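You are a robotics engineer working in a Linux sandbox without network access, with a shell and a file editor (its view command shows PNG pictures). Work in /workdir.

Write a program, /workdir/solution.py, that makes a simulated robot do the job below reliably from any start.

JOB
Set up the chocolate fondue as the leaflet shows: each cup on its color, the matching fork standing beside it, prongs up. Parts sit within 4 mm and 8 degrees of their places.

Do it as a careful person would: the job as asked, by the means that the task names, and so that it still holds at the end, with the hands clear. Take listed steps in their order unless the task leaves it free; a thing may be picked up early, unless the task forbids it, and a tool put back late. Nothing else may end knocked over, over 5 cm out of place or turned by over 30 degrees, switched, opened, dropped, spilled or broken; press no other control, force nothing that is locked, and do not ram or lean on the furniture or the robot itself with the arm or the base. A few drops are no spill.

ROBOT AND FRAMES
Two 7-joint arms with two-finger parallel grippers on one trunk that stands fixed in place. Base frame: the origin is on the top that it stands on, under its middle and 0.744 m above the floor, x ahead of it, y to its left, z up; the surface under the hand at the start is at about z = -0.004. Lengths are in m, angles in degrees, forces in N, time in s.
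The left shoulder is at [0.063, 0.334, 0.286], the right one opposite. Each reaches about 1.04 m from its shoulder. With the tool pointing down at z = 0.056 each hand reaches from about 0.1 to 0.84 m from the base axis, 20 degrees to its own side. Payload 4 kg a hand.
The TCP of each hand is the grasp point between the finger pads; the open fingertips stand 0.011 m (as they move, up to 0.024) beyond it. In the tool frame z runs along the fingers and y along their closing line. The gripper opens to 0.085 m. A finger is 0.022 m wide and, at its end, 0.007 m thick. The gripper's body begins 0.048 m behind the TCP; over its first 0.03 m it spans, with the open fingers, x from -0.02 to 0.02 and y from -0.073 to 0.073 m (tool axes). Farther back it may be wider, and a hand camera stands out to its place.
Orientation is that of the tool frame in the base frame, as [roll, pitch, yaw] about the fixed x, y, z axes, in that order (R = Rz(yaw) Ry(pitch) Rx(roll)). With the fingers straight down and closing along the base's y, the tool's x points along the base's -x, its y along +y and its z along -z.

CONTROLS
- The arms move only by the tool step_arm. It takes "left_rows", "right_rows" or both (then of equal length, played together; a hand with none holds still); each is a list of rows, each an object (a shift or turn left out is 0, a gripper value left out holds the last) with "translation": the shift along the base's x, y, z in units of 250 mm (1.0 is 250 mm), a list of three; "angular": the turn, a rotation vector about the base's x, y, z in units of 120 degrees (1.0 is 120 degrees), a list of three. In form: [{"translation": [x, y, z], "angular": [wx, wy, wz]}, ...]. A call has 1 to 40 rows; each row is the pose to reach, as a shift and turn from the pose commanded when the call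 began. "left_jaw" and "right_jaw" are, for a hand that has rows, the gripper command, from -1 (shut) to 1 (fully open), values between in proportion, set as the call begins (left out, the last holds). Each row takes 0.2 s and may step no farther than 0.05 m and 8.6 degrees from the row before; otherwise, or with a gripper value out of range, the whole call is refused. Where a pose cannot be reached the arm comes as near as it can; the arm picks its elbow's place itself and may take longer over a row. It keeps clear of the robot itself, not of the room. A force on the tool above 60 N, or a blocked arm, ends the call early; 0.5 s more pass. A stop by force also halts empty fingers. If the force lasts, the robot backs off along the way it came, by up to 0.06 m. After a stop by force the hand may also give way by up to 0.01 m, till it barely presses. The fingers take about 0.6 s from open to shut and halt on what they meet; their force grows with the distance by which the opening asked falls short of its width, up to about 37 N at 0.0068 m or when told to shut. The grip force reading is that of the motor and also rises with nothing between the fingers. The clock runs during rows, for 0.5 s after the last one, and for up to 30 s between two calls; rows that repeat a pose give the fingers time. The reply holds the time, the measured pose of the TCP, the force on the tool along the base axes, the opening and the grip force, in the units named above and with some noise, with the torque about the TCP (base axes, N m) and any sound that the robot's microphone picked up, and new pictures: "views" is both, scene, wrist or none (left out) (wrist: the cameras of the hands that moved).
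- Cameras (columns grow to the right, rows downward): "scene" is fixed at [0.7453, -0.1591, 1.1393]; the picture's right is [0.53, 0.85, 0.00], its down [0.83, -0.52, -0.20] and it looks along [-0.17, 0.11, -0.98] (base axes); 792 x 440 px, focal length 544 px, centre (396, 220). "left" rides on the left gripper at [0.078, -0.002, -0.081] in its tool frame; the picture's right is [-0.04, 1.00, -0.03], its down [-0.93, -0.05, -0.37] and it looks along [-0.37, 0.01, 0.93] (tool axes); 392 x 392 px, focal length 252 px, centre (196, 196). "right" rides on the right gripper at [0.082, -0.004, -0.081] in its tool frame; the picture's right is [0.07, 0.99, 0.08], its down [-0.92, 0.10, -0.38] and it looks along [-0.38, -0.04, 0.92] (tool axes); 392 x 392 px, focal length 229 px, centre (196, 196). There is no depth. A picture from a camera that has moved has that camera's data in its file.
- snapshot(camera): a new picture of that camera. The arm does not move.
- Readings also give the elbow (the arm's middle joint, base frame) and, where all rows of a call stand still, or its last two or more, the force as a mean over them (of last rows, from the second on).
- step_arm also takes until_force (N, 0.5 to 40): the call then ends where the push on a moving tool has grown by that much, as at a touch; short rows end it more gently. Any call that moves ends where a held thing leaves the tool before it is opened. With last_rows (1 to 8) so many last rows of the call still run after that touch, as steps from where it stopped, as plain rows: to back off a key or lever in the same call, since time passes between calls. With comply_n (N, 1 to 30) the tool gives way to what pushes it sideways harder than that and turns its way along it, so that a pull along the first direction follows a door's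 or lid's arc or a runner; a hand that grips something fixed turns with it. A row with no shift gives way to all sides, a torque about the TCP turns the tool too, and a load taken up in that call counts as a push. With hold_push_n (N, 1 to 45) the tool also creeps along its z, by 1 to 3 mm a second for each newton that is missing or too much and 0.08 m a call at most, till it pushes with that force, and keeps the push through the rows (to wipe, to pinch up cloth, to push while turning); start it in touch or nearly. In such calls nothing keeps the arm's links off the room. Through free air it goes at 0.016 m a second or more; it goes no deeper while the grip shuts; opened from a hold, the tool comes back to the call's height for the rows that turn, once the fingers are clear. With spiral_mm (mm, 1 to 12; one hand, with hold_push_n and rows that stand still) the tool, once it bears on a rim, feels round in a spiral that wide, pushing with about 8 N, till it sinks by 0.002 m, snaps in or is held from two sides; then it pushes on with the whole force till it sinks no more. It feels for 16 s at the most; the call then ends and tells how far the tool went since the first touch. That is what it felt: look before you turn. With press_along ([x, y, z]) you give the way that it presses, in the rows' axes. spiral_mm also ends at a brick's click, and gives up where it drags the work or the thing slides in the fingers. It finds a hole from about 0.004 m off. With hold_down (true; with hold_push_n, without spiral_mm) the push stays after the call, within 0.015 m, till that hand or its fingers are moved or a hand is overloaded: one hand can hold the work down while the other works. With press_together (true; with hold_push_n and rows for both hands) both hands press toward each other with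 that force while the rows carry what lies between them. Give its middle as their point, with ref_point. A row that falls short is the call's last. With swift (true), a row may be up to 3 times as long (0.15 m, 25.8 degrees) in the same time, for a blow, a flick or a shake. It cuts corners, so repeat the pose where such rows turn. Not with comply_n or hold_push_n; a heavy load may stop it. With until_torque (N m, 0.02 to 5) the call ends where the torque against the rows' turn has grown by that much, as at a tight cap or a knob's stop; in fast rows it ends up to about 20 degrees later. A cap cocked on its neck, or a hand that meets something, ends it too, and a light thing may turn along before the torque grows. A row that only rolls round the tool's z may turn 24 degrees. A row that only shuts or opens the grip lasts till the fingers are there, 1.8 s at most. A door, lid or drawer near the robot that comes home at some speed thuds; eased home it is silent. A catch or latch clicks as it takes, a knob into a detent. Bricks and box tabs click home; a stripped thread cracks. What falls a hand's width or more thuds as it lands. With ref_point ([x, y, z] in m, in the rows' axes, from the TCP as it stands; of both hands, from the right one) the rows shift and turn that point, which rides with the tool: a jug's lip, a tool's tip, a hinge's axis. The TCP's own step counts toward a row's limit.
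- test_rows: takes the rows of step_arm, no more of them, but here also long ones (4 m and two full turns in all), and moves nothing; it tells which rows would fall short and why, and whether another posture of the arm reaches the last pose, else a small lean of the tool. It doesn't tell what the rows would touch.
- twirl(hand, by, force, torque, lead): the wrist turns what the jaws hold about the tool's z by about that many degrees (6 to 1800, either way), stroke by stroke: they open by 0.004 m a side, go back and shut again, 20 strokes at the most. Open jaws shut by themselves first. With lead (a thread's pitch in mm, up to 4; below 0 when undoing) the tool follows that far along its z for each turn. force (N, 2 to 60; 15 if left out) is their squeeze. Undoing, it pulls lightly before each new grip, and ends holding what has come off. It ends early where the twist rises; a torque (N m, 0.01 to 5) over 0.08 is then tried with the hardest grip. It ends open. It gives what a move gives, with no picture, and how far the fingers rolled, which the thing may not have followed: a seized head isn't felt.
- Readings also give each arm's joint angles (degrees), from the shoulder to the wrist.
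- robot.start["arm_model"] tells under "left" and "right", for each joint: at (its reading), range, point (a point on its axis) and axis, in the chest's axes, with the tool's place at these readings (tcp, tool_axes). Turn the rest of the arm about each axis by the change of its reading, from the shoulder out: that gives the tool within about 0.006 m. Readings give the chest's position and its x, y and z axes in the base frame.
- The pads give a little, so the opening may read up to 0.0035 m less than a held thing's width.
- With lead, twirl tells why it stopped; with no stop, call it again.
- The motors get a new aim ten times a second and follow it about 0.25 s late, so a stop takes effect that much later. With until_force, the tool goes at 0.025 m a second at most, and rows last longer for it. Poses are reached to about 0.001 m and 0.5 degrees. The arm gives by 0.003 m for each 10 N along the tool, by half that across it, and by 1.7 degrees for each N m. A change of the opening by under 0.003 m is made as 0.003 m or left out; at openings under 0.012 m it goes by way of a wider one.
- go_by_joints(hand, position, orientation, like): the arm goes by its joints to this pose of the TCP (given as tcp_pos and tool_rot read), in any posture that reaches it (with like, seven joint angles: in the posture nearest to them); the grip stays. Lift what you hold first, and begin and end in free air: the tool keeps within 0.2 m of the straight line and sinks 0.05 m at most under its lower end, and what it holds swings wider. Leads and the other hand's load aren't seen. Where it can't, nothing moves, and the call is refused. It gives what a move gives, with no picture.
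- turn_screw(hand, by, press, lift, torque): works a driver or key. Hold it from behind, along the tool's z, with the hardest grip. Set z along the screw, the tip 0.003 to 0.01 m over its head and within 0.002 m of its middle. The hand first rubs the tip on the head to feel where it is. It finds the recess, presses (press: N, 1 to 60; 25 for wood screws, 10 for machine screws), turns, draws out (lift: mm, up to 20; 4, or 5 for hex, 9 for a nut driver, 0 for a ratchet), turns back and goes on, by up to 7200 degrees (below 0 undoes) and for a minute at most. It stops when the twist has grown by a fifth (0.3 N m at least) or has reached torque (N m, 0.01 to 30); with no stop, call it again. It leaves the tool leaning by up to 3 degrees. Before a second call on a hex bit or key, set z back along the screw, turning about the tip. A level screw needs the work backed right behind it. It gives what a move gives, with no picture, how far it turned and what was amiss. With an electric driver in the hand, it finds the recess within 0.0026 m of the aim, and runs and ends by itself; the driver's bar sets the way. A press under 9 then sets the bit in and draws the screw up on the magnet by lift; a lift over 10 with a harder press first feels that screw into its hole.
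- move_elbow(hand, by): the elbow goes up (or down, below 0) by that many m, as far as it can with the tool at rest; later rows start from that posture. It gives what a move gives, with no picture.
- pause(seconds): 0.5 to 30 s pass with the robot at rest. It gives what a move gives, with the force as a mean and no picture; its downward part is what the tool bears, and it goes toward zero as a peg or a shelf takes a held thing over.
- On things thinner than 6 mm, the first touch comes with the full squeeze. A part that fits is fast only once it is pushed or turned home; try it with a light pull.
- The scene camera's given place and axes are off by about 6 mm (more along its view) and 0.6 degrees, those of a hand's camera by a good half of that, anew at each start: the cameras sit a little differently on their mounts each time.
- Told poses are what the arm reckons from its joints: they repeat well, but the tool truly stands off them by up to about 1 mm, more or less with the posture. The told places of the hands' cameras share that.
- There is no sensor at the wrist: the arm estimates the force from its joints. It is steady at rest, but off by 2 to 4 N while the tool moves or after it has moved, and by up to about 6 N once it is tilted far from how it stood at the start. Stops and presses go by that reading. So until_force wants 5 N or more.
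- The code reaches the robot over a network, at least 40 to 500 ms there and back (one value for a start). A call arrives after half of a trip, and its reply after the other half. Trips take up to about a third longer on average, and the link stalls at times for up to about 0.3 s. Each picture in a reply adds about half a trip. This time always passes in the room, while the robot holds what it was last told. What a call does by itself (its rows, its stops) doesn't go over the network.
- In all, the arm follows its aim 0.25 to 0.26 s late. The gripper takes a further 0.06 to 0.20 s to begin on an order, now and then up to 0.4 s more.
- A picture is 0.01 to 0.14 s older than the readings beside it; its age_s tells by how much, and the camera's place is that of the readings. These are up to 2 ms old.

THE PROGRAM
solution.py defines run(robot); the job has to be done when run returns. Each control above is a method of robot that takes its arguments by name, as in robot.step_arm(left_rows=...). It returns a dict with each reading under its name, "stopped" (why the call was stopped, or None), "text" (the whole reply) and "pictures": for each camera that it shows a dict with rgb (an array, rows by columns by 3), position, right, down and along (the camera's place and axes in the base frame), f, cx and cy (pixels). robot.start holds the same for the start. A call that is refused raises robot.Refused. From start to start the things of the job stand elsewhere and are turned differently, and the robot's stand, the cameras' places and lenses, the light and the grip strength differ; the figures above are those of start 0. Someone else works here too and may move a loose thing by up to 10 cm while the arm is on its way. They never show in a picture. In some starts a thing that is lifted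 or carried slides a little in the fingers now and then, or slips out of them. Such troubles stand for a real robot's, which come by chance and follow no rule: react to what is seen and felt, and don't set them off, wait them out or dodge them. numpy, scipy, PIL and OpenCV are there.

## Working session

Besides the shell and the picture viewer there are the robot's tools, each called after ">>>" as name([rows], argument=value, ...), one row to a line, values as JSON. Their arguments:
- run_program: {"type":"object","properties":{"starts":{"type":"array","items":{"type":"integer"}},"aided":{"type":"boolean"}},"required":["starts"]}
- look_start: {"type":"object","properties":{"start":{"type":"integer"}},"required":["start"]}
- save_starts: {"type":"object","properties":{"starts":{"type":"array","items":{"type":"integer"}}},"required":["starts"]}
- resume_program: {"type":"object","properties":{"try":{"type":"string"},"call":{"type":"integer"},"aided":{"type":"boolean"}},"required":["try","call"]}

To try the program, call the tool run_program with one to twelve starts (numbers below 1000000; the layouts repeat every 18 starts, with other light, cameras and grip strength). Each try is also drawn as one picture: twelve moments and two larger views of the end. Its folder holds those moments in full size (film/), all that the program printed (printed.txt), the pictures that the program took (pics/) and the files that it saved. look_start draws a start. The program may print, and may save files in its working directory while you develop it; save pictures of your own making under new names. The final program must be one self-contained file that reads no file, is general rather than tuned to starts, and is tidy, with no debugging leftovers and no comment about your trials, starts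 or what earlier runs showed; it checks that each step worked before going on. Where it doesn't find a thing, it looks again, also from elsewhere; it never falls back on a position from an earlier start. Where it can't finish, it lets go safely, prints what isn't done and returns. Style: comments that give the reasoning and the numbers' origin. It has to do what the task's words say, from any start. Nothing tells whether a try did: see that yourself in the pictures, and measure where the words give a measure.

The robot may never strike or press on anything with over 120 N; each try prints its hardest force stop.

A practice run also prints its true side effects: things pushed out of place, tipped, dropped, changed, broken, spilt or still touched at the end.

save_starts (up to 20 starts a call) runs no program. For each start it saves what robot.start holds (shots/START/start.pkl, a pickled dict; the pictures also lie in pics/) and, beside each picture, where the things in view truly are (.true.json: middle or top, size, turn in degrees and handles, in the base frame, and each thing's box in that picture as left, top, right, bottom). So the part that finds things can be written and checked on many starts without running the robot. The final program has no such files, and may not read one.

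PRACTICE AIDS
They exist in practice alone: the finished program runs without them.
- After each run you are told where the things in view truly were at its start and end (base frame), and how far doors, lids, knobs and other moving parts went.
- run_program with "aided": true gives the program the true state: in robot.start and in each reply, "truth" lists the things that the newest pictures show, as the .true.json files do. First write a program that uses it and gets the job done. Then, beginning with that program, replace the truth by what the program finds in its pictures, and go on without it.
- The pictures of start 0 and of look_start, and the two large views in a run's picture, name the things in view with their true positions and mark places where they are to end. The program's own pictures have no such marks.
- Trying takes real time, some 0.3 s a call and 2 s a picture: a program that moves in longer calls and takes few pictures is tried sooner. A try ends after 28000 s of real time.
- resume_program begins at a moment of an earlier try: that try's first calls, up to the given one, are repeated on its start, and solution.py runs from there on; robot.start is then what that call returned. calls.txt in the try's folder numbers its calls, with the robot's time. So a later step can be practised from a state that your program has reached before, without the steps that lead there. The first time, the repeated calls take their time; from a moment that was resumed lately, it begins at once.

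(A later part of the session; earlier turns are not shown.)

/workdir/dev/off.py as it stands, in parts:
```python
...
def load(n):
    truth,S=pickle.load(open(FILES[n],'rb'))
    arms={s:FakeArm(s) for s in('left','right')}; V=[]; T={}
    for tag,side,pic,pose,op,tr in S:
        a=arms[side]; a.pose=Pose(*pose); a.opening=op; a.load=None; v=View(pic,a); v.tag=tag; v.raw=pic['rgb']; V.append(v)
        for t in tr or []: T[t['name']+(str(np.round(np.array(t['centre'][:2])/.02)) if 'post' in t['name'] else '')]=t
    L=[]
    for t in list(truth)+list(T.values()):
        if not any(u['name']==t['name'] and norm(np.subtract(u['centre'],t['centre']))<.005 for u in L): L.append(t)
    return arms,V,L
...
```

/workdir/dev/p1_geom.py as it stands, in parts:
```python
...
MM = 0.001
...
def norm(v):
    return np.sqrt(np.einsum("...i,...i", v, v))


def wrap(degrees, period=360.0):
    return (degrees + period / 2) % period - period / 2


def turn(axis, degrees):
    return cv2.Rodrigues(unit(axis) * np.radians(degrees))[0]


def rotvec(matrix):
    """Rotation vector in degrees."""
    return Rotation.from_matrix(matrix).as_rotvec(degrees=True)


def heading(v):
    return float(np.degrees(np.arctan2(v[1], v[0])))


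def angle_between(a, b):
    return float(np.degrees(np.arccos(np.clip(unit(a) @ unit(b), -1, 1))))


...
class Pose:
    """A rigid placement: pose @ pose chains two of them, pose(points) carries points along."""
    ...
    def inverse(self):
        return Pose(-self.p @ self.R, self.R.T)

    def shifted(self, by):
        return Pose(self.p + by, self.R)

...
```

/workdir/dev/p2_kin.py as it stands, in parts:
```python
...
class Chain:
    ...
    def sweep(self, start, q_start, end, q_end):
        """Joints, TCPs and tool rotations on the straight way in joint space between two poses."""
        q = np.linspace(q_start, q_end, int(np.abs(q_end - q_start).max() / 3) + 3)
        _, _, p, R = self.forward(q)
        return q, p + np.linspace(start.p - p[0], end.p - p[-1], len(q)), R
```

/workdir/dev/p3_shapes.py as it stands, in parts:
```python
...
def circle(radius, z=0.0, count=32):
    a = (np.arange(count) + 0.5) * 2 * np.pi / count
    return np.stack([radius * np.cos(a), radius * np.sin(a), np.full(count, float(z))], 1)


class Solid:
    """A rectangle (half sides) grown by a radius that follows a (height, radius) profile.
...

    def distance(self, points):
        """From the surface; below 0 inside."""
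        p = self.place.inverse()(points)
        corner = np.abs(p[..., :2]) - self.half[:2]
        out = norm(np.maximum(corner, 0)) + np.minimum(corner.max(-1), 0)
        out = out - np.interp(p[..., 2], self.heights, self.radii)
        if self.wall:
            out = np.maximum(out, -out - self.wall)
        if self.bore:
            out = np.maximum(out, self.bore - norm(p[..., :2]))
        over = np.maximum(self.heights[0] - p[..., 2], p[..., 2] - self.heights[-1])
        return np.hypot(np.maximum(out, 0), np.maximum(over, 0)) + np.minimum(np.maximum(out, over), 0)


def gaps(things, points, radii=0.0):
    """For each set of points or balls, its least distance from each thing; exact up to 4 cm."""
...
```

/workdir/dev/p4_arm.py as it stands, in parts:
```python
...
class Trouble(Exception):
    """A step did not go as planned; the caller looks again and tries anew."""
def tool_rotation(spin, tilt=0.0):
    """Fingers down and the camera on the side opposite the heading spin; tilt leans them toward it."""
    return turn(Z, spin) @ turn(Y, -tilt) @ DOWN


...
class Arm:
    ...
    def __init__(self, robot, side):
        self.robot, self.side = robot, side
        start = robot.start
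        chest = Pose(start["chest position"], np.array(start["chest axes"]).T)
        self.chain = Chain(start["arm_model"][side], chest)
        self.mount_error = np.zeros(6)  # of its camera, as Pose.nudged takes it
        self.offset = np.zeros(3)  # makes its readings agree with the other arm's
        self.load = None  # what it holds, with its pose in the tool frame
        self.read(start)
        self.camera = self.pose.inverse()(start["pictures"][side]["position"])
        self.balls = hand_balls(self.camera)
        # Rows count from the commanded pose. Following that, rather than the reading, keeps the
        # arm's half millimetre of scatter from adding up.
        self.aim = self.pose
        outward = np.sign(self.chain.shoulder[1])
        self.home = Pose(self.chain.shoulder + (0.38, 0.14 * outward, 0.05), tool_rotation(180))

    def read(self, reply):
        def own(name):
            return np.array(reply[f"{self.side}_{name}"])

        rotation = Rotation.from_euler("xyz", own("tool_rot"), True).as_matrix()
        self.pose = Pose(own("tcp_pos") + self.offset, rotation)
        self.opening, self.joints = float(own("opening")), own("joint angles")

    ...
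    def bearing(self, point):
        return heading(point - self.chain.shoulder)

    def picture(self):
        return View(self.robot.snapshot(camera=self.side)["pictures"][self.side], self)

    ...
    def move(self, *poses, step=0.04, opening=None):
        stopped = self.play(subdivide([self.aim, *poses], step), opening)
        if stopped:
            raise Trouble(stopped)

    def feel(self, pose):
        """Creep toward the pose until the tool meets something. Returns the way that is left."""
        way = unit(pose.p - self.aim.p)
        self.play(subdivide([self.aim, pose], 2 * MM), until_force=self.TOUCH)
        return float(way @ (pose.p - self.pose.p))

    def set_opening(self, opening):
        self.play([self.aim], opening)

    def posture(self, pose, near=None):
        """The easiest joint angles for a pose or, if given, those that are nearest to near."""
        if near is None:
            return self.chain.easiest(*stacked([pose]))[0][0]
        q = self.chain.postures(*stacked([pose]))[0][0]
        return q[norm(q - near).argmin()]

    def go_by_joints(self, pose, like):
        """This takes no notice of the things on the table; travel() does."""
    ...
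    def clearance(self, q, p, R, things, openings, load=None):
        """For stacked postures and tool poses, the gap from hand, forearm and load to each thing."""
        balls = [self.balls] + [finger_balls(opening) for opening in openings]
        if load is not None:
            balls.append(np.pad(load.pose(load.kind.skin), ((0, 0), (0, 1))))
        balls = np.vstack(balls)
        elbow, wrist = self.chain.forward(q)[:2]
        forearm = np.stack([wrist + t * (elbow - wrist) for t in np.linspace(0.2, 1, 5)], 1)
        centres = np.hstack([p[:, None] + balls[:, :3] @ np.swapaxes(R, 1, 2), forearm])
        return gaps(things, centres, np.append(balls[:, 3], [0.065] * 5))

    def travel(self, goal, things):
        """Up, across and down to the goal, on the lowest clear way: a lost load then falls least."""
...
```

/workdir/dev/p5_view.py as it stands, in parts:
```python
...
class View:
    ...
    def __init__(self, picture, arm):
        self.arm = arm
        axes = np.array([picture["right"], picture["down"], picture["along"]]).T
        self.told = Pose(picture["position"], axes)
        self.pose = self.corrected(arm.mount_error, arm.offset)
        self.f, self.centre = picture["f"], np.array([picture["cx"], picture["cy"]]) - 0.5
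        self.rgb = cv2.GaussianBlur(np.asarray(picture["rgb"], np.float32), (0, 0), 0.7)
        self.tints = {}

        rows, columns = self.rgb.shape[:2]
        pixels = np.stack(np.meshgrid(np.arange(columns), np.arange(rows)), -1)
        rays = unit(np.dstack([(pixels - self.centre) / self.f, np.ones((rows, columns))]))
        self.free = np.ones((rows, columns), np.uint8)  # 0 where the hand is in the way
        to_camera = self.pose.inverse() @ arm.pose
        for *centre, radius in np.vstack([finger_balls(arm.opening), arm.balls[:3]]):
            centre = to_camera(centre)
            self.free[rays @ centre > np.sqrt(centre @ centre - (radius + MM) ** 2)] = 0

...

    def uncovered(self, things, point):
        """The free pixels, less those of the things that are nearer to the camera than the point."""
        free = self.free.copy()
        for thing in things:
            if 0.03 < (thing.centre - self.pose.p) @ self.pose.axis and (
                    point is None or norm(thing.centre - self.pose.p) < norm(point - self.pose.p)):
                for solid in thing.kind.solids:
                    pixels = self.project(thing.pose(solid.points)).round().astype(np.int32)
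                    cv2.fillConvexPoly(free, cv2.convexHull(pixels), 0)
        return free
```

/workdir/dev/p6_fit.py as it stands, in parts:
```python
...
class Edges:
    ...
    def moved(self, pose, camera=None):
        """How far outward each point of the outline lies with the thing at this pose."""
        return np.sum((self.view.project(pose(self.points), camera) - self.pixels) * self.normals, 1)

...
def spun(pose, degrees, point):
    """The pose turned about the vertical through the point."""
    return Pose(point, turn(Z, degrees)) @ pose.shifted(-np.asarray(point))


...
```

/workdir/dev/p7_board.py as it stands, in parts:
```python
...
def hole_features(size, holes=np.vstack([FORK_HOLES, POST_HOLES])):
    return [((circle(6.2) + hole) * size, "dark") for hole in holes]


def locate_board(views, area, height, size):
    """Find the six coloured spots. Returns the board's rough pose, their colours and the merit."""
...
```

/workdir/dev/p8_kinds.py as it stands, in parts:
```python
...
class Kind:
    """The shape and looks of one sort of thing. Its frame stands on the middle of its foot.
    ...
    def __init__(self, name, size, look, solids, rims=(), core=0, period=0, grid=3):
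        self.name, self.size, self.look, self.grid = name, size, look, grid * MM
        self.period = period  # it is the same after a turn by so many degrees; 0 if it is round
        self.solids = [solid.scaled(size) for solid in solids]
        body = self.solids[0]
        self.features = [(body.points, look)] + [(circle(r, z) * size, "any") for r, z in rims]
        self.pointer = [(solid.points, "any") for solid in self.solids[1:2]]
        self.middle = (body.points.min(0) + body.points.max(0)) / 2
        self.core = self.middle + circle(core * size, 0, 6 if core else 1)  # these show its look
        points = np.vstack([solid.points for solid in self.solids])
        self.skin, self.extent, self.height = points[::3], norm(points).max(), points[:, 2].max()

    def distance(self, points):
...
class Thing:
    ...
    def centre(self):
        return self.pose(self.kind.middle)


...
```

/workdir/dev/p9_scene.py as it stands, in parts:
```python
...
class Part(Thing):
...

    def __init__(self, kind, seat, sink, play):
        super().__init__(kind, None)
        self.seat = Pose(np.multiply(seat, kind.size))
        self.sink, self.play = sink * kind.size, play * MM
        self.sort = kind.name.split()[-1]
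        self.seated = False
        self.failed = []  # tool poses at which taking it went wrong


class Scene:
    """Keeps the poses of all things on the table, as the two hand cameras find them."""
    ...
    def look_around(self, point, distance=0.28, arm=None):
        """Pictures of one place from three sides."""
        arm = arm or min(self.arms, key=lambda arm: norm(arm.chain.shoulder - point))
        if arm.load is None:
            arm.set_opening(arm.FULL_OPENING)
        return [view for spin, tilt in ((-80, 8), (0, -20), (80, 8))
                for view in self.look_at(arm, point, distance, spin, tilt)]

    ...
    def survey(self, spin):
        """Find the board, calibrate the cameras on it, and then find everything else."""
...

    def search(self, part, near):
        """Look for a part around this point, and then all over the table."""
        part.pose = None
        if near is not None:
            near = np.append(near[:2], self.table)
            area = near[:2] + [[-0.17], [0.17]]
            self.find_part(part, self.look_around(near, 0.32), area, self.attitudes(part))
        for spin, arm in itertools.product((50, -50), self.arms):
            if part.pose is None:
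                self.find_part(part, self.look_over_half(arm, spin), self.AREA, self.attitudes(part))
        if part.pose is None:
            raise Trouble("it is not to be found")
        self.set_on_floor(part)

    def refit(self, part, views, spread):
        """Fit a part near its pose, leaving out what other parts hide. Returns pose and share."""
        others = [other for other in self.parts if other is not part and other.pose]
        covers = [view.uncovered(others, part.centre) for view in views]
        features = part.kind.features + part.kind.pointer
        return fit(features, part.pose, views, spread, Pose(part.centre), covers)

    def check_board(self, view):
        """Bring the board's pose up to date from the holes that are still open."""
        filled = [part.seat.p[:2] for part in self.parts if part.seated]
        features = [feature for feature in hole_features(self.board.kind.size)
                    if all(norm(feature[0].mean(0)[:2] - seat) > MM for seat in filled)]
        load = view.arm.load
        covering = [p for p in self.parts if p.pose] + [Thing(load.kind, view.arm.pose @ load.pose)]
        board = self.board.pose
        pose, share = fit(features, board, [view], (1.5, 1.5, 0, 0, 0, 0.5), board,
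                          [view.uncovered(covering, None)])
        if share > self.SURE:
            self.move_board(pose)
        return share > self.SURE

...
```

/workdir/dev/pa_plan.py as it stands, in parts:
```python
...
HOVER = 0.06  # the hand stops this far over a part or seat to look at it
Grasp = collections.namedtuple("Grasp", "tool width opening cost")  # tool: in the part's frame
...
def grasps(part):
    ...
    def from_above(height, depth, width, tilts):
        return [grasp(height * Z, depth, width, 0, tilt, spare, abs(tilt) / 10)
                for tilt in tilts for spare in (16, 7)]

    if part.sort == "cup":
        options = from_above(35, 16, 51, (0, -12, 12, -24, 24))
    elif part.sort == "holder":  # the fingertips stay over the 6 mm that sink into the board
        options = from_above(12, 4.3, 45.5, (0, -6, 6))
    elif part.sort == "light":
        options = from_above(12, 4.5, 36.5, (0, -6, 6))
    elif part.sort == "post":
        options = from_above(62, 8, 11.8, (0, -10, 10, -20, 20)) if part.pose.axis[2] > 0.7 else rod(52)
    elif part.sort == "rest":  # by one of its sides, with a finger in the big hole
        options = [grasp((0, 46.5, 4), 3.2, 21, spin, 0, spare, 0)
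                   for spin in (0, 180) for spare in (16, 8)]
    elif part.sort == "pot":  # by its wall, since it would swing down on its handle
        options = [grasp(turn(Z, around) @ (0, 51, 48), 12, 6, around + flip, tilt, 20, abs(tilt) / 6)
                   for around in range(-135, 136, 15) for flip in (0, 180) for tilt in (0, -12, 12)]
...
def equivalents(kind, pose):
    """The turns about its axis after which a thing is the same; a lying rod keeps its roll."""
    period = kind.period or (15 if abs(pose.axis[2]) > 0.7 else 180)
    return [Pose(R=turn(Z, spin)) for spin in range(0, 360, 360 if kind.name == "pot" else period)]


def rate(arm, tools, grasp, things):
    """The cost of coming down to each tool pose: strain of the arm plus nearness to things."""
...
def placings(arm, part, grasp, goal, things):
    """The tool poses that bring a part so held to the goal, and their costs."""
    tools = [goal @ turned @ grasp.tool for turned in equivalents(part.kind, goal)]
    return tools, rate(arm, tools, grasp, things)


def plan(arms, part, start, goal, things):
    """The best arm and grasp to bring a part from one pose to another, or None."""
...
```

View /workdir/pics/m.png

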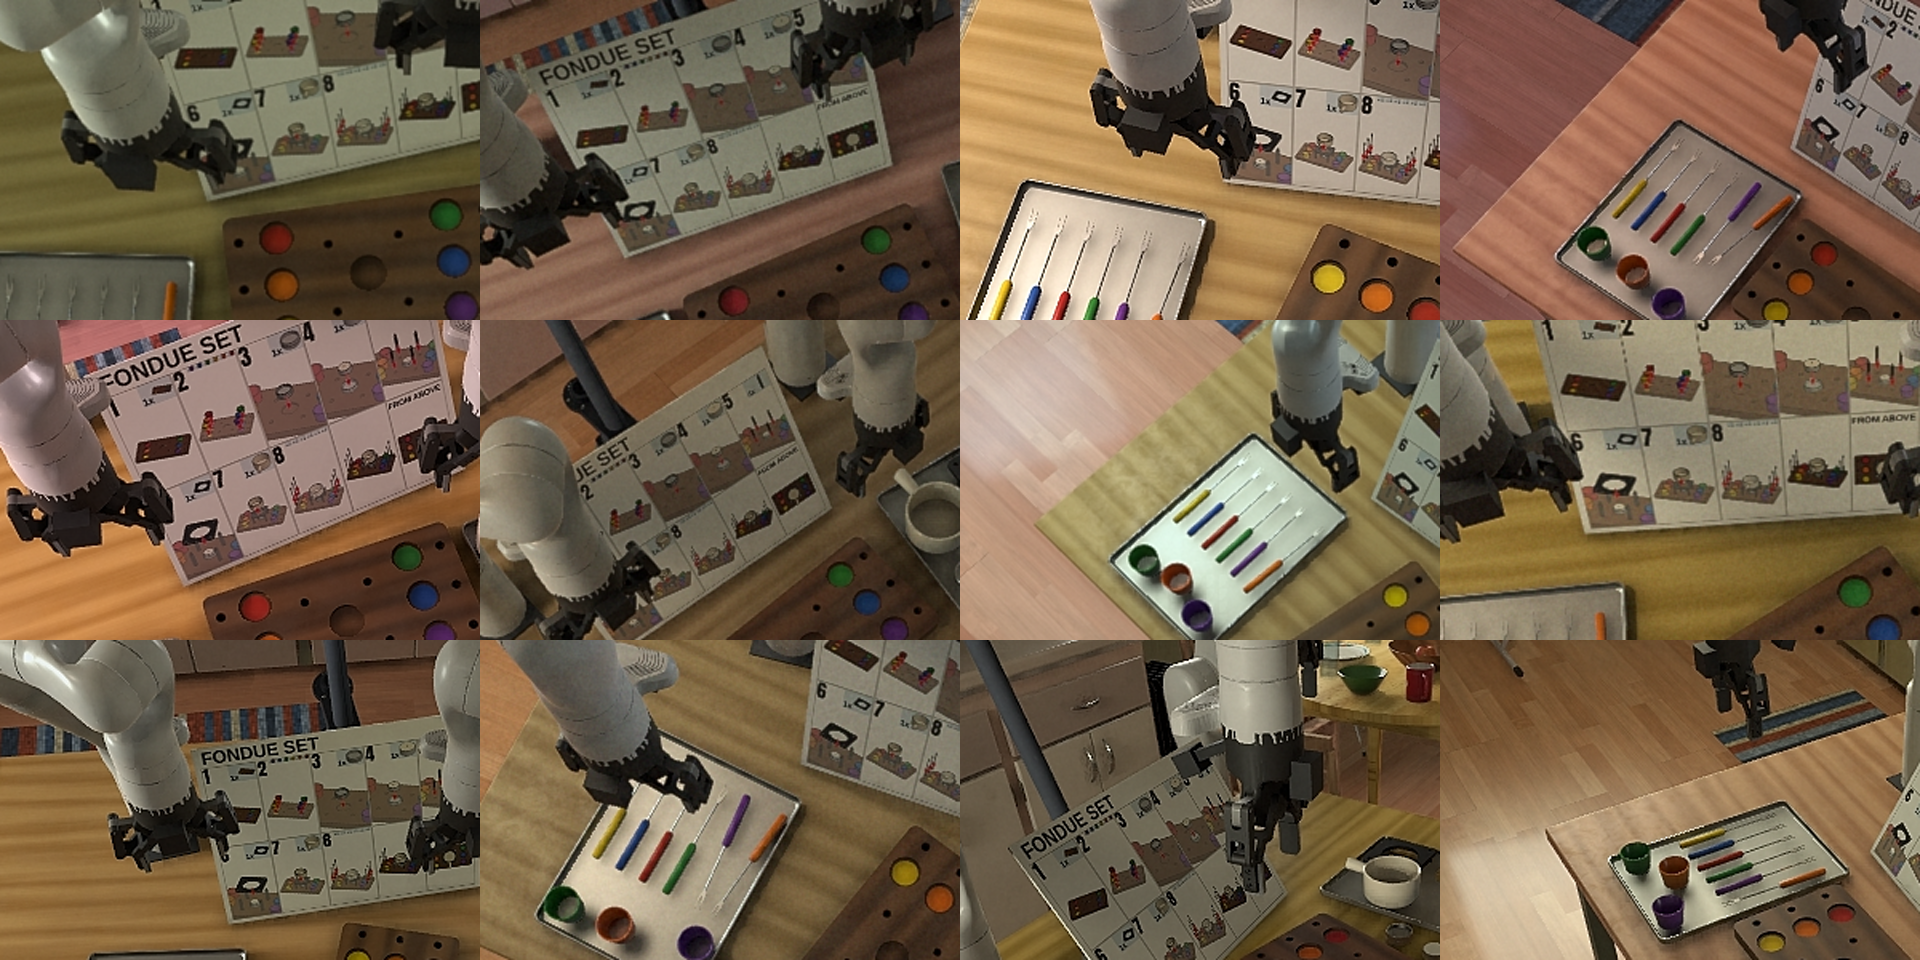

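```bash
cd /workdir && python3 - <<'EOF'
import re
def sub(f,a,b,c=1):
    s=open(f).read(); assert a in s,(f,a); open(f,'w').write(s.replace(a,b,c))
# denser sweeps and skins
sub('dev/p2_kin.py','.max() / 3) + 3)','.max() / 2) + 3)')
sub('dev/p3_shapes.py','''    def distance(self, points):
        """From the surface; below 0 inside."""''','''    def skin(self, step=0.015):
        """Points all over its side, about a step apart."""
        low, high = self.heights[[0, -1]]
        rings = []
        for z in np.linspace(low, high, int((high - low) / step) + 2):
            ring = self.ring(np.interp(z, self.heights, self.radii), z)
            way = np.append(0, np.cumsum(norm(np.diff(ring, axis=0))))
            at = np.linspace(0, way[-1], int(way[-1] / step) + 5)
            rings.append(np.stack([np.interp(at, way, column) for column in ring.T], 1))
        return np.vstack(rings)

    def distance(self, points):
        """From the surface; below 0 inside."""''')
sub('dev/p8_kinds.py','''        points = np.vstack([solid.points for solid in self.solids])
        self.skin, self.extent, self.height = points[::3], norm(points).max(), points[:, 2].max()
''','''        self.skin = np.vstack([solid.skin() for solid in self.solids])
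        self.extent, self.height = norm(self.skin).max(), self.skin[:, 2].max()
''')
sub('dev/p4_arm.py','''        self.home = Pose(self.chain.shoulder + (0.38, 0.14 * outward, 0.05), tool_rotation(180))
''','''        self.home = Pose(self.chain.shoulder + (0.38, 0.14 * outward, 0.05), tool_rotation(180))
        # The other arm waits at its own home, inside an upright slab from its shoulder to its hand.
        slab = Kind("arm", MM, "any", [Solid([(0, 110), (500, 110)], half=(200, 0))])
        self.neighbour = Thing(slab, Pose((self.chain.shoulder + self.home.p) * (0.5, -0.5, 0.5),
                                          turn(Z, -self.bearing(self.home.p))))
''')
sub('dev/p4_arm.py','return gaps(things, centres,','return gaps(things + [self.neighbour], centres,')
sub('dev/p9_scene.py','''    def __init__(self, kind, seat, sink, play):
        super().__init__(kind, None)
        self.seat = Pose(np.multiply(seat, kind.size))
        self.sink, self.play = sink * kind.size, play * MM
        self.sort = kind.name.split()[-1]
        self.seated = False
''','''    def __init__(self, kind, seat, sink, play):
        super().__init__(kind, None)
        self.sort = kind.name.split()[-1]
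        # A fork's prongs spread along its own y, and on the leaflet along the board.
        self.seat = Pose(np.multiply(seat, kind.size), turn(Z, 90 * (self.sort == "fork")))
        self.sink, self.play = sink * kind.size, play * MM
        self.seated = False
        self.origin = None  # where it was first picked up
''')
s=open('dev/p9_scene.py').read()
a=s.index('    def check_board'); 
s=s[:a]+'''    def open_holes(self):
        filled = [part.seat.p[:2] for part in self.parts if part.seated]
        return [feature for feature in hole_features(self.board.kind.size)
                if all(norm(feature[0].mean(0)[:2] - seat) > MM for seat in filled)]

    def fit_board(self, pose, views, spread):
        covers = [view.uncovered([part for part in self.parts if part.pose] + view.load) for view in views]
        return fit(self.open_holes(), pose, views, spread, pose, covers)

    def sight_board(self, view):
        """The board's pose as this hand sees it, which takes out the arm's own error. None if it moved."""
        board = self.board.pose
        pose, share = self.fit_board(board, [view], (1, 1, 0.5, 0, 0, 0.2))
        if share > self.SURE:
            return pose if norm(pose.p - board.p) < 2 * MM else None
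        # With the holes out of sight, the parts on it at least show whether it is still there.
        features = [(part.pose(part.kind.solids[0].points), part.kind.look)
                    for part in self.parts if part.seated and part.sort in ("cup", "rest")]
        share = fit(features, Pose(), [view], (1, 1, 1, 0, 0, 0.2), board, [view.uncovered(view.load)])[1]
        return board if share > 0.3 else None

    def find_board(self, arm):
        """Look for the board anew; what is seated on it has gone along with it."""
        old = self.board.pose
        views = self.look_around(old.p, arm=arm)
        rough = locate_board(views, self.AREA, old.p[2], self.board.kind.size)[0]
        pose, share = max((self.fit_board(guess, views, (6, 6, 0, 0, 0, 2)) for guess in (old, rough)),
                          key=lambda one: one[1])
        if share < self.SURE:
            raise Trouble("the board is not to be found")
        for thing in [self.board] + [part for part in self.parts if part.seated]:
            thing.pose = pose @ old.inverse() @ thing.pose


'''
open('dev/p9_scene.py','w').write(s)
sub('dev/p5_view.py','def uncovered(self, things, point):','def uncovered(self, things, point=None):')
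sub('dev/p5_view.py','''        self.arm = arm
''','''        self.arm = arm
        self.load = [Thing(arm.load.kind, arm.pose @ arm.load.pose)] if arm.load else []
''')
sub('dev/pa_plan.py','''    tools = [goal @ turned @ grasp.tool for turned in equivalents(part.kind, goal)]
    return tools, rate(arm, tools, grasp, things)
''','''    turns = equivalents(part.kind, goal)
    tools = [goal @ turned @ grasp.tool for turned in turns]
    cost = rate(arm, tools, grasp, things)
    if part.sort == "fork":  # its prongs will have to be twisted into line afterwards
        cost += [(wrap(heading(turned.R[:, 0]), 180) / 50) ** 2 for turned in turns]
    return tools, cost
''')
sub('dev/pa_plan.py','from_above(12, 4.5, 36.5','from_above(12, 2.8, 36.5')
EOF
cat > dev/pb_job.py <<'EOF'
# ---------------------------------------------------------------- moving one part

class Transfer:
    """One part's way in one hand, from where it is to its seat or to another place."""

    def __init__(self, scene, part, chosen):
        self.scene, self.part, self.arm, self.grasp = scene, part, chosen.arm, chosen.grasp

    def holding(self):
        return abs(self.arm.opening - self.grasp.width) < 2 * MM + 0.2 * self.grasp.width

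    def take(self):
        scene, part, arm, grasp = self.scene, self.part, self.arm, self.grasp
        arm.set_opening(grasp.opening)
        scene.travel(arm, (part.pose @ grasp.tool).shifted(HOVER * Z))
        pose, share = scene.refit(part, [arm.picture()], (3, 3, 0.3, 0, 0, 2))
        if share < 0.3:
            raise Trouble("it is no longer where it was")
        part.pose, tool = pose, pose @ grasp.tool
        arm.move(tool.shifted(0.034 * Z))
        blocked = arm.feel(tool) > 2.5 * MM
        if not blocked:
            arm.set_opening(0)
        if blocked or not self.holding():
            part.failed.append(tool)
            self.let_go()
            raise Trouble("the fingers met something" if blocked else "the fingers did not close on it")
        # Closing has centred it between the fingers; otherwise it is where the picture showed it.
        off = tool.inverse()(arm.pose.p) * (1, 0, 1)
        arm.load = Thing(part.kind, grasp.tool.inverse().shifted(-off))
        part.origin, part.pose, part.seated = part.origin or pose, None, False
        arm.move(tool.shifted(0.03 * Z), step=0.015)

    def check_grip(self, view):
        """Find the part between the fingers, where it may have slid or swung along their pads."""
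        arm, kind = self.arm, self.part.kind
        if not self.holding():
            raise Trouble("it has slipped out")
        firm = (1, 2, 1, 2.5, 1, 1) if kind.name == "pot" else (0.4, 0.2, 0.4, 0.1, 0.3, 0.1)
        (pose, share), (slid, slid_share) = (
            fit(kind.features + kind.pointer, arm.pose @ arm.load.pose, [view], spread, arm.pose)
            for spread in (firm, np.maximum(firm, (5, 0, 5, 0, 6, 0))))
        arm.load.pose = arm.pose.inverse() @ (slid if slid_share > share + 0.15 else pose)

    def hover_over(self, goal):
        """Bring the part, as it now sits in the hand, over the goal. Returns the tool's pose there."""
        arm = self.arm
        grasp = self.grasp._replace(tool=arm.load.pose.inverse())
        tools, cost = placings(arm, self.part, grasp, goal, self.scene.things())
        there = np.array([norm(tool.p + HOVER * Z - arm.pose.p) < 0.02
                          and norm(rotvec(tool.R @ arm.pose.R.T)) < 8 for tool in tools])
        best = np.argmin(cost - 3 * there)
        if np.isinf(cost[best]):
            raise Trouble("held like this it can't be put there")
        if not there[best]:
            self.scene.travel(arm, tools[best].shifted(HOVER * Z))
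        return tools[best]

    def insert(self):
        """Lower the part into its seat. Where it lands on the edge, try again all round that spot."""
        scene, part, arm = self.scene, self.part, self.arm
        for _ in range(2):
            self.hover_over(scene.board.pose @ part.seat)
            view = arm.picture()
            self.check_grip(view)
            board = scene.sight_board(view)
            if board:
                break
            scene.find_board(arm)
        tool = self.hover_over((board or scene.board.pose) @ part.seat)
        above, beyond = (part.sink + 4 * MM) * Z, 4 * MM
        for offset in np.vstack([np.zeros(3), circle(part.play, 0, 6), circle(2 * part.play, 0, 12)]):
            arm.move(tool.shifted(offset + above), step=0.02)
            short = arm.feel(tool.shifted(offset - beyond * Z)) - beyond
            if 2 * MM < short < part.sink - 3 * MM and part.sort != "light":
                # It has entered but binds. The arm has given way toward the hole, so go on from there.
                short = arm.feel(Pose(np.append(arm.pose.p[:2], tool.p[2] - beyond), tool.R)) - beyond
            # The tea light has to fall the last 5 mm, as the fingers come down on the holder's rim.
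            if short < max(part.sink / 2, 3 * MM):
                return self.let_go()
            arm.move(tool.shifted(offset + above))
        raise Trouble("it does not go in")

    def set_down(self, place):
        self.hover_over(place)
        self.check_grip(self.arm.picture())
        tool = self.hover_over(place)
        self.arm.move(tool.shifted(0.02 * Z))
        self.arm.feel(tool.shifted(-6 * MM * Z))
        self.let_go()

    def let_go(self):
        arm = self.arm
        if arm.load:
            self.part.pose, arm.load = arm.pose @ arm.load.pose, None
        arm.set_opening(self.grasp.opening)
        arm.move(arm.aim.shifted(HOVER * Z), step=0.02)

    def give_up(self):
        """Get the hand empty: put the part back where it came from, or else straight down."""
        if self.arm.load and self.holding():
            try:
                self.set_down(self.part.origin)
            except Trouble:
                for _ in range(6):
                    if not self.holding() or self.arm.feel(self.arm.aim.shifted(-0.07 * Z)) > 3 * MM:
                        break
        if self.arm.load:
            self.let_go()


# ---------------------------------------------------------------- the job

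def stopover(scene, part, goal, limit):
    """A place to lay the part down and take it anew, if that costs less than the limit."""
    things, best = scene.things(without=part), (limit, None, None)
    places = [part.pose] + [other.origin for other in scene.parts if other.sort == part.sort and other.origin]
    for place, spin in itertools.product(places, (180, 0, 90, 270)):
        place = spun(place, spin, place(part.kind.height / 2 * Z))
        if gaps(things, place(part.kind.skin)[None] + 4 * MM * Z).min() > 2 * MM:
            onward = plan(scene.arms, part, place, goal, things)
            there = onward and onward.cost < best[0] and plan(scene.arms, part, part.pose, place, things)
            if there and there.cost + onward.cost < best[0]:
                best = there.cost + onward.cost, there, place
    return best[1:]


def misplacement(scene, part):
    """How far a part is from its seat, as a share of the 4 mm and 8 degrees that are allowed."""
    off = (scene.board.pose @ part.seat).inverse() @ part.pose
    period = 360 if part.sort == "pot" else part.kind.period
    turned = abs(wrap(heading(off.R[:, 0]), period)) if period else 0
    return max(norm(off(part.kind.middle) - part.kind.middle) / (4 * MM), angle_between(off.axis, Z) / 8,
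               turned / 8)


def inspect(scene, part, views):
    """Note whether the pictures show the part on its seat, with a margin for their own error."""
    pose, share = scene.refit(part, views, (1.5, 1.5, 1, 1, 1, 1.5))
    if share > 0.3:
        part.pose = pose
    part.seated = share > 0.3 and misplacement(scene, part) < 0.75


def move_part(scene, part):
    """One go at a part: onto its seat or, where no grasp suits both ends, to a stopover."""
    goal = scene.board.pose @ part.seat
    chosen, place = plan(scene.arms, part, part.pose, goal, scene.things(without=part)), None
    if chosen is None or chosen.cost > 10:
        first_leg, place = stopover(scene, part, goal, chosen.cost if chosen else np.inf)
        chosen = first_leg or chosen
    if chosen is None:
        raise Trouble("no hand can take it")
    transfer = Transfer(scene, part, chosen)
    try:
        transfer.take()
        if place:
            return transfer.set_down(place)
        transfer.insert()
    except Trouble:
        transfer.give_up()
        raise
    part.pose.p[2] = goal.p[2]
    inspect(scene, part, [chosen.arm.picture()])
    if not part.seated:
        inspect(scene, part, scene.look_around(part.centre, 0.2))
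    if not part.seated:
        raise Trouble("it does not sit right")


def seat_part(scene, part):
    lost = part.pose is None
    for _ in range(6):
        try:
            if lost:
                scene.search(part)
                lost = False
            move_part(scene, part)
        except Trouble as trouble:
            print(f"{part.kind.name}: {trouble}")
            lost = True
        if part.seated:
            break
    return part.seated


def align_prongs(scene, fork):
    """Pinch the fork's flat head from above and twist it into line with the board."""
    goal, things = scene.board.pose @ fork.seat, scene.things(without=fork)
    off = heading(goal.R.T @ fork.pose.R[:, 0])
    # The pads square up a head that is within some 40 degrees of them. Otherwise they halt on its
    # edges, 8 mm apart, and it stands crosswise to what was thought.
    for guess in (off, off + 90, off + 45, off - 45):
        options = []
        for arm, spin, tilt in itertools.product(scene.arms, (90, 270), range(-45, 46, 15)):
            R = tool_rotation(spin, tilt)
            grasp = Grasp(Pose(178 * fork.kind.size * Z - 0.018 * R[:, 2], R), 0, 0.024, abs(tilt) / 15)
            way = [goal @ Pose(R=turn(Z, t)) @ grasp.tool for t in np.linspace(wrap(guess, 180), 0, 13)]
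            options.append((grasp.cost + rate(arm, way, grasp, things).max(), arm, way))
        cost, arm, way = min(options, key=lambda option: option[0])
        if np.isinf(cost):
            continue
        arm.set_opening(grasp.opening)
        scene.travel(arm, way[0].shifted(0.045 * Z))
        arm.move(way[0].shifted(0.024 * Z))
        if arm.feel(way[0]) < 3 * MM:
            arm.set_opening(0)
        flat = arm.opening < 3 * MM
        if flat:
            arm.move(*way[1:])
        arm.set_opening(grasp.opening)
        arm.move(arm.aim.shifted(0.045 * Z))
        if flat:
            fork.pose = goal
            return True
    return False


def run(robot):
    arms = [Arm(robot, side) for side in ("left", "right")]
    scene = Scene(arms)
    for arm in arms:
        arm.move(arm.aim.shifted(max(0.36 - arm.aim.p[2], 0) * Z))
        arm.go_by_joints(arm.home, arm.posture(arm.home))
    scene.survey(0)
    right = arms[1].chain.shoulder
    forks = sorted(scene.parts[-6:], key=lambda fork: -norm(scene.board.pose(fork.seat.p) - right))
    for part in scene.parts[:-6] + forks:
        if not seat_part(scene, part):
            print("not done:", part.kind.name)
    for fork in forks:
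        if fork.seated and not align_prongs(scene, fork):
            print("not aligned:", fork.kind.name)
    views = scene.look_around(scene.board.pose.p, 0.36)
    for part in scene.parts:
        if part.pose:
            inspect(scene, part, views)
    for arm in arms:
        scene.travel(arm, arm.home)
EOF
python3 - <<'EOF'
def sub(f,a,b,c=1):
    s=open(f).read(); assert a in s,(f,a); open(f,'w').write(s.replace(a,b,c))
sub('/workdir/dev/p9_scene.py','''    def search(self, part, near):
        """Look for a part around this point, and then all over the table."""
        part.pose = None
        if near is not None:
            near = np.append(near[:2], self.table)
''','''    def search(self, part):
        """Look for a part around where it last was, and then all over the table."""
        if part.pose:
            near, part.pose = np.append(part.centre[:2], self.table), None
''')
EOF
python3 -c "
import json;print(json.dumps(json.load(open('/workdir/shots/5/pics/000_scene.true.json')))[:1800])"; ls shots/5/pics runs/013_start94 runs/013_start94/pics | head -30; cat dev/x_collect.py
```

```text
{"time_s": 0.0, "things": [{"name": "fondue board", "centre": [0.462, -0.02, 0.004], "size": [0.359, 0.199, 0.024], "yaw": 87.0, "tilt": 0, "foot_top_z": [-0.008, 0.016], "box": [277, 127, 453, 265]}, {"name": "candle holder", "centre": [0.545, 0.243, 0.005], "size": [0.046, 0.046, 0.017], "yaw": 90.0, "tilt": 0, "foot_top_z": [-0.004, 0.013], "box": [473, 164, 494, 185]}, {"name": "tea light", "centre": [0.565, 0.305, 0.004], "size": [0.038, 0.038, 0.016], "yaw": 95.0, "tilt": 0, "foot_top_z": [-0.004, 0.012], "box": [502, 161, 520, 179]}, {"name": "stand post", "centre": [0.593, 0.363, 0.038], "size": [0.012, 0.012, 0.084], "yaw": 108.0, "tilt": 0, "foot_top_z": [-0.004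, 0.08], "box": [536, 156, 549, 171]}, {"name": "stand post", "centre": [0.552, 0.371, 0.038], "size": [0.012, 0.012, 0.084], "yaw": -112.0, "tilt": 0, "foot_top_z": [-0.004, 0.08], "box": [530, 139, 542, 154]}, {"name": "stand post", "centre": [0.6, 0.404, 0.038], "size": [0.012, 0.012, 0.084], "yaw": 28.0, "tilt": 0, "foot_top_z": [-0.004, 0.08], "box": [553, 151, 567, 166]}, {"name": "stand post", "centre": [0.559, 0.412, 0.038], "size": [0.012, 0.012, 0.084], "yaw": -143.0, "tilt": 0, "foot_top_z": [-0.004, 0.08], "box": [547, 134, 560, 149]}, {"name": "pot rest", "centre": [0.448, 0.408, 0.008], "size": [0.116, 0.116, 0.008], "yaw": -101.0, "tilt": 0, "foot_top_z": [0.004, 0.012], "box": [493, 82, 554, 137]}, {"name": "fondue pot", "centre": [0.425, 0.272, 0.027], "size": [0.106, 0.156, 0.062], "yaw": -97.0, "tilt": 0, "foot_top_z": [-0.004, 0.058], "box": [451, 89, 499, 155]}, {"name": "red dipping cup", "centre": [0.657, 0.317, 0.015], "size": [0.052, 0.049, 0.036], "yaw": 91.0, "tilt": 0, "foot_top_z": [-0.004, 0.033], "box": [526, 187, 551, 211]}, {"name": "red fondue fork", "centre": [0.456, -
runs/013_start94:
calls.txt
film
film.png
pics
printed.txt
shots.pkl
solution.py

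runs/013_start94/pics:
000_left.json
000_left.png
000_right.json
000_right.png
000_scene.json
000_scene.png
008_left.json
008_left.png
010_left.json
010_left.png
013_left.json
013_left.png
015_left.json
015_left.png
017_left.json
017_left.png
020_left.json
020_left.png
022_left.json
022_left.png
import pickle
from types import SimpleNamespace as NS
OB=[NS(pose=Pose(),kind=NS(extent=3,distance=Solid([(-.1,0),(.085,0)],half=(2,2)).distance))]
def run(robot):
    A={s:Arm(robot,s) for s in('left','right')}; shots=[]
    truth=robot.start['truth']; bd=[t for t in truth if 'board' in t['name']][0]
    def snap(a,tag):
        r=robot.snapshot(camera=a.side); shots.append((tag,a.side,r['pictures'][a.side],(a.pose.p,a.pose.R),a.opening,r.get('truth')))
    def view(a,target,dist,dspin,tilt,tag):
        c=[]
        for ds,dt,dd in itertools.product((0,15,-15,30,-30,45,-45),(0,8,-8,16,-16,24,-24),(0,-.03,-.06)):
            R=tool_rotation(a.bearing(target)+180+dspin+ds,tilt+dt)
            c.append((abs(ds)/30+abs(dt)/12+abs(dd)/.05,Pose(target-R@(np.array([.08,0,-.081])+unit([-.21,0,.98])*(dist+dd)),R)))
        p,R=stacked([x[1] for x in c]); q,st=a.chain.easiest(p,R)
        cost=st+[x[0] for x in c]+1e3*(p[:,2]<.125); k=cost.argmin()
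        if cost[k]>100: print('none',target); return
        try: a.travel(c[k][1],OB)
        except Trouble as e: print('TROUBLE',e)
        snap(a,tag)
    try:
        for a in A.values(): a.move(Pose([*a.aim.p[:2],.36],a.aim.R)); a.go_by_joints(a.home,a.posture(a.home))
        for a,sg in((A['left'],1),(A['right'],-1)):
            for x,y in((.40,.48),(.60,.48),(.60,.25),(.40,.25),(.5,.02)): view(a,np.array([x,y*sg,0]),.34,0,-12,'survey')
            for ds,t in((-110,-12),(-70,15),(0,-35),(0,15),(70,15),(110,-12)): view(a,np.array(bd['centre']),.26,ds,t,'cal')
            a.travel(a.home,OB)
    finally: pickle.dump((truth,shots),open('shots.pkl','wb'))
```

```bash
cd /workdir && cat > dev/z_log.py <<'EOF'


# ================= development logging only
import pickle as _pk, sys as _sys, traceback as _tb, time as _tm
_L=[]; _REC=[]; _S=dict(n=0,truth=[],known={},clock=0)
def _log(*a): _L.append(f"{_S['n']:4d} {_S['clock']:5.0f} "+' '.join(str(x) for x in a))
_print=print
def print(*a): _log('PRINT',*a); _print(_S['n'],*a)
class _R:
    def __init__(s,r): s._r=r; s.start=r.start; s.Refused=r.Refused; s.note('start',{},r.start)
    def note(s,name,k,rep):
        d={a:b for a,b in rep.items() if a not in('pictures','text')}; d['pictures']={c:{a:b for a,b in p.items() if a!='rgb'} for c,p in rep.get('pictures',{}).items()}
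        _REC.append((name,k,d)); _S['clock']=rep.get('clock',_S['clock'])
        if rep.get('heard'): _log('HEARD',rep['heard'])
        if rep.get('stopped') and 'until_force' not in k: _log('STOPPED',name,rep['stopped'])
        if rep.get('truth') and rep.get('pictures'):
            _S['truth']=rep['truth']
    def __getattr__(s,name):
        def f(**k):
            _S['n']+=1
            try: rep=getattr(s._r,name)(**k)
            except s.Refused as e: _REC.append((name,k,str(e))); _log('REFUSED',name,e); raise
            s.note(name,k,rep); return rep
        return f
def _true(kind,pose):
    nm=kind.name.split(); tt=[x for x in _S['truth'] if nm[0] in x['name'].split() and nm[-1]==x['name'].split()[-1]]
    if not tt or pose is None: return ''
    c=pose((0,-25*kind.size*(kind.name=='pot'),-12*kind.size if kind.name=='board' else kind.height/2)); t=min(tt,key=lambda x:norm(c-x['centre']))
    return f"err{((c-t['centre'])*1000).round(1)} tilt {angle_between(pose.axis,Z):.0f}/{t['tilt']} yaw {heading(pose.R[:,0]):.0f}/{t['yaw']:.0f}"
_fit=fit
def fit(features,pose,views,spread,pivot,covers=()):
    p,s=_fit(features,pose,views,spread,pivot,covers)
    f=_sys._getframe(1); names=[]
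    while f and len(names)<4: names.append(f.f_code.co_name); f=f.f_back
    if not {'find','calibrate'}&set(names):
        d=pivot.inverse()@p@pose.inverse()@pivot
        _log('  fit',[n for n in names if n[0]!='<' and n not in('refit','g')][0],f'{s:.2f} v{len(views)}',(d.p*1000).round(1),rotvec(d.R).round(1))
    return p,s
def _wrap(owner,name,after=None,before=None):
    old=owner[name] if isinstance(owner,dict) else getattr(owner,name)
    def g(*a,**k):
        if before: before(*a)
        r=old(*a,**k)
        if after: after(r,*a)
        return r
    owner.__setitem__(name,g) if isinstance(owner,dict) else setattr(owner,name,g)
_G=globals()
_wrap(_G,'find',lambda r,kind,*a:_log('  find',kind.name,[round(x[0],2) for x in r[:3]],r[0][1](kind.middle).round(3) if r else ''))
_wrap(_G,'calibrate',lambda r,*a:_log('calibrate',r[0].p.round(4),round(heading(r[0].R[:,0]),1),round(r[1]*1000,4),round(r[2],2)))
_wrap(Scene,'refit',lambda r,s,part,*a:_log('   ',part.kind.name,_true(part.kind,r[0])) if _S['truth'] else 0)
_wrap(Scene,'find_board',before=lambda *a:_log('FIND_BOARD'))
_wrap(Transfer,'take',lambda r,s:_log('  took',s.arm.opening),lambda s:_log('TAKE',s.part.kind.name,s.arm.side,s.part.centre.round(3),'tilt',round(angle_between((s.part.pose@s.grasp.tool).axis,-Z))))
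_wrap(Transfer,'check_grip',lambda r,s,v:_log('    grip',s.arm.opening,_true(s.part.kind,s.arm.pose@s.arm.load.pose)))
_wrap(Transfer,'set_down',before=lambda s,p:_log('SET_DOWN',p.p.round(3)))
_wrap(Arm,'feel',lambda r,s,p:_log('  feel left',round(r*1000,1),((s.pose.p-p.p)[:2]*1000).round(1)))
_wrap(_G,'inspect',lambda r,sc,part,v:_log('  inspect',part.kind.name,part.seated,round(misplacement(sc,part),2)))
_wrap(_G,'align_prongs',lambda r,sc,f:_log('  aligned',r),lambda sc,f:_log('ALIGN',f.kind.name))
_wrap(Arm,'set_opening',lambda r,s,o:_log('  shut',s.opening) if o==0 else 0)
_run=run
def run(robot):
    np.set_printoptions(suppress=True); t=_tm.process_time()
    try: _run(_R(robot))
    except Exception: _log(_tb.format_exc()); _print(_tb.format_exc()[-900:])
    finally:
        _print('calls',_S['n'],'clock',_S['clock'],'cpu',round(_tm.process_time()-t))
        if not _S.get('replay'): open('log.txt','w').write('\n'.join(_L)+'\n'); _pk.dump(_REC,open('rec.pkl','wb'))
EOF
cat > dev/mk.sh <<'EOF'
cd /workdir; cat dev/p[0-9a-z]_*.py dev/z_log.py > solution.py; python3 -c "exec(open('solution.py').read())"
EOF
sh dev/mk.sh; sed -i 's/a.load=None; v=View/a.load=None; v=View/' dev/off.py; python3 dev/t_plan.py 91 96 101 107 | cut -c1-2000 | sed 's/.*potp/potp/'
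```

```text
91 board [0.437 0.044 0.016] 102
potp r 0.8 t0 s20 0.3s | redf r 5.6 t34 s14 0.7s | oraf r 6.9 t20 s14 0.5s | yelf r 7.1 t40 s8 0.8s | gref r 4.4 t34 s14 0.6s | bluf r 8.7 t28 s14 0.8s | purf l 4.4 t40 s14 0.8s
96 board [ 0.532 -0.087  0.014] 173
potp l 0.8 t0 s20 0.3s | redf r 6.1 t28 s14 0.4s | orange fork NONE 0.4s | yelf r 14.8 t20 s14 0.3s | gref r 5.2 t28 s14 0.4s | bluf r 5.3 t28 s14 0.4s | purf r 4.6 t28 s14 0.5s
101 board [0.473 0.036 0.017] 175
potp l 0.8 t0 s20 0.2s | redf r 6.6 t20 s8 0.7s | oraf l 6.9 t20 s8 1.0s | yellow fork NONE 0.5s | gref l 5.6 t50 s14 0.8s | bluf r 14.2 t20 s14 0.5s | purf l 3.8 t28 s14 0.8s
107 board [0.51  0.079 0.015] 95
potp l 1.4 t0 s20 0.3s | redf r 5.6 t34 s14 0.7s | oraf r 9.1 t20 s8 1.1s | yelf r 7.1 t34 s14 0.5s | gref r 4.7 t34 s14 0.7s | bluf r 10.6 t20 s14 0.6s | purf l 6.6 t10 s14 0.9s
```

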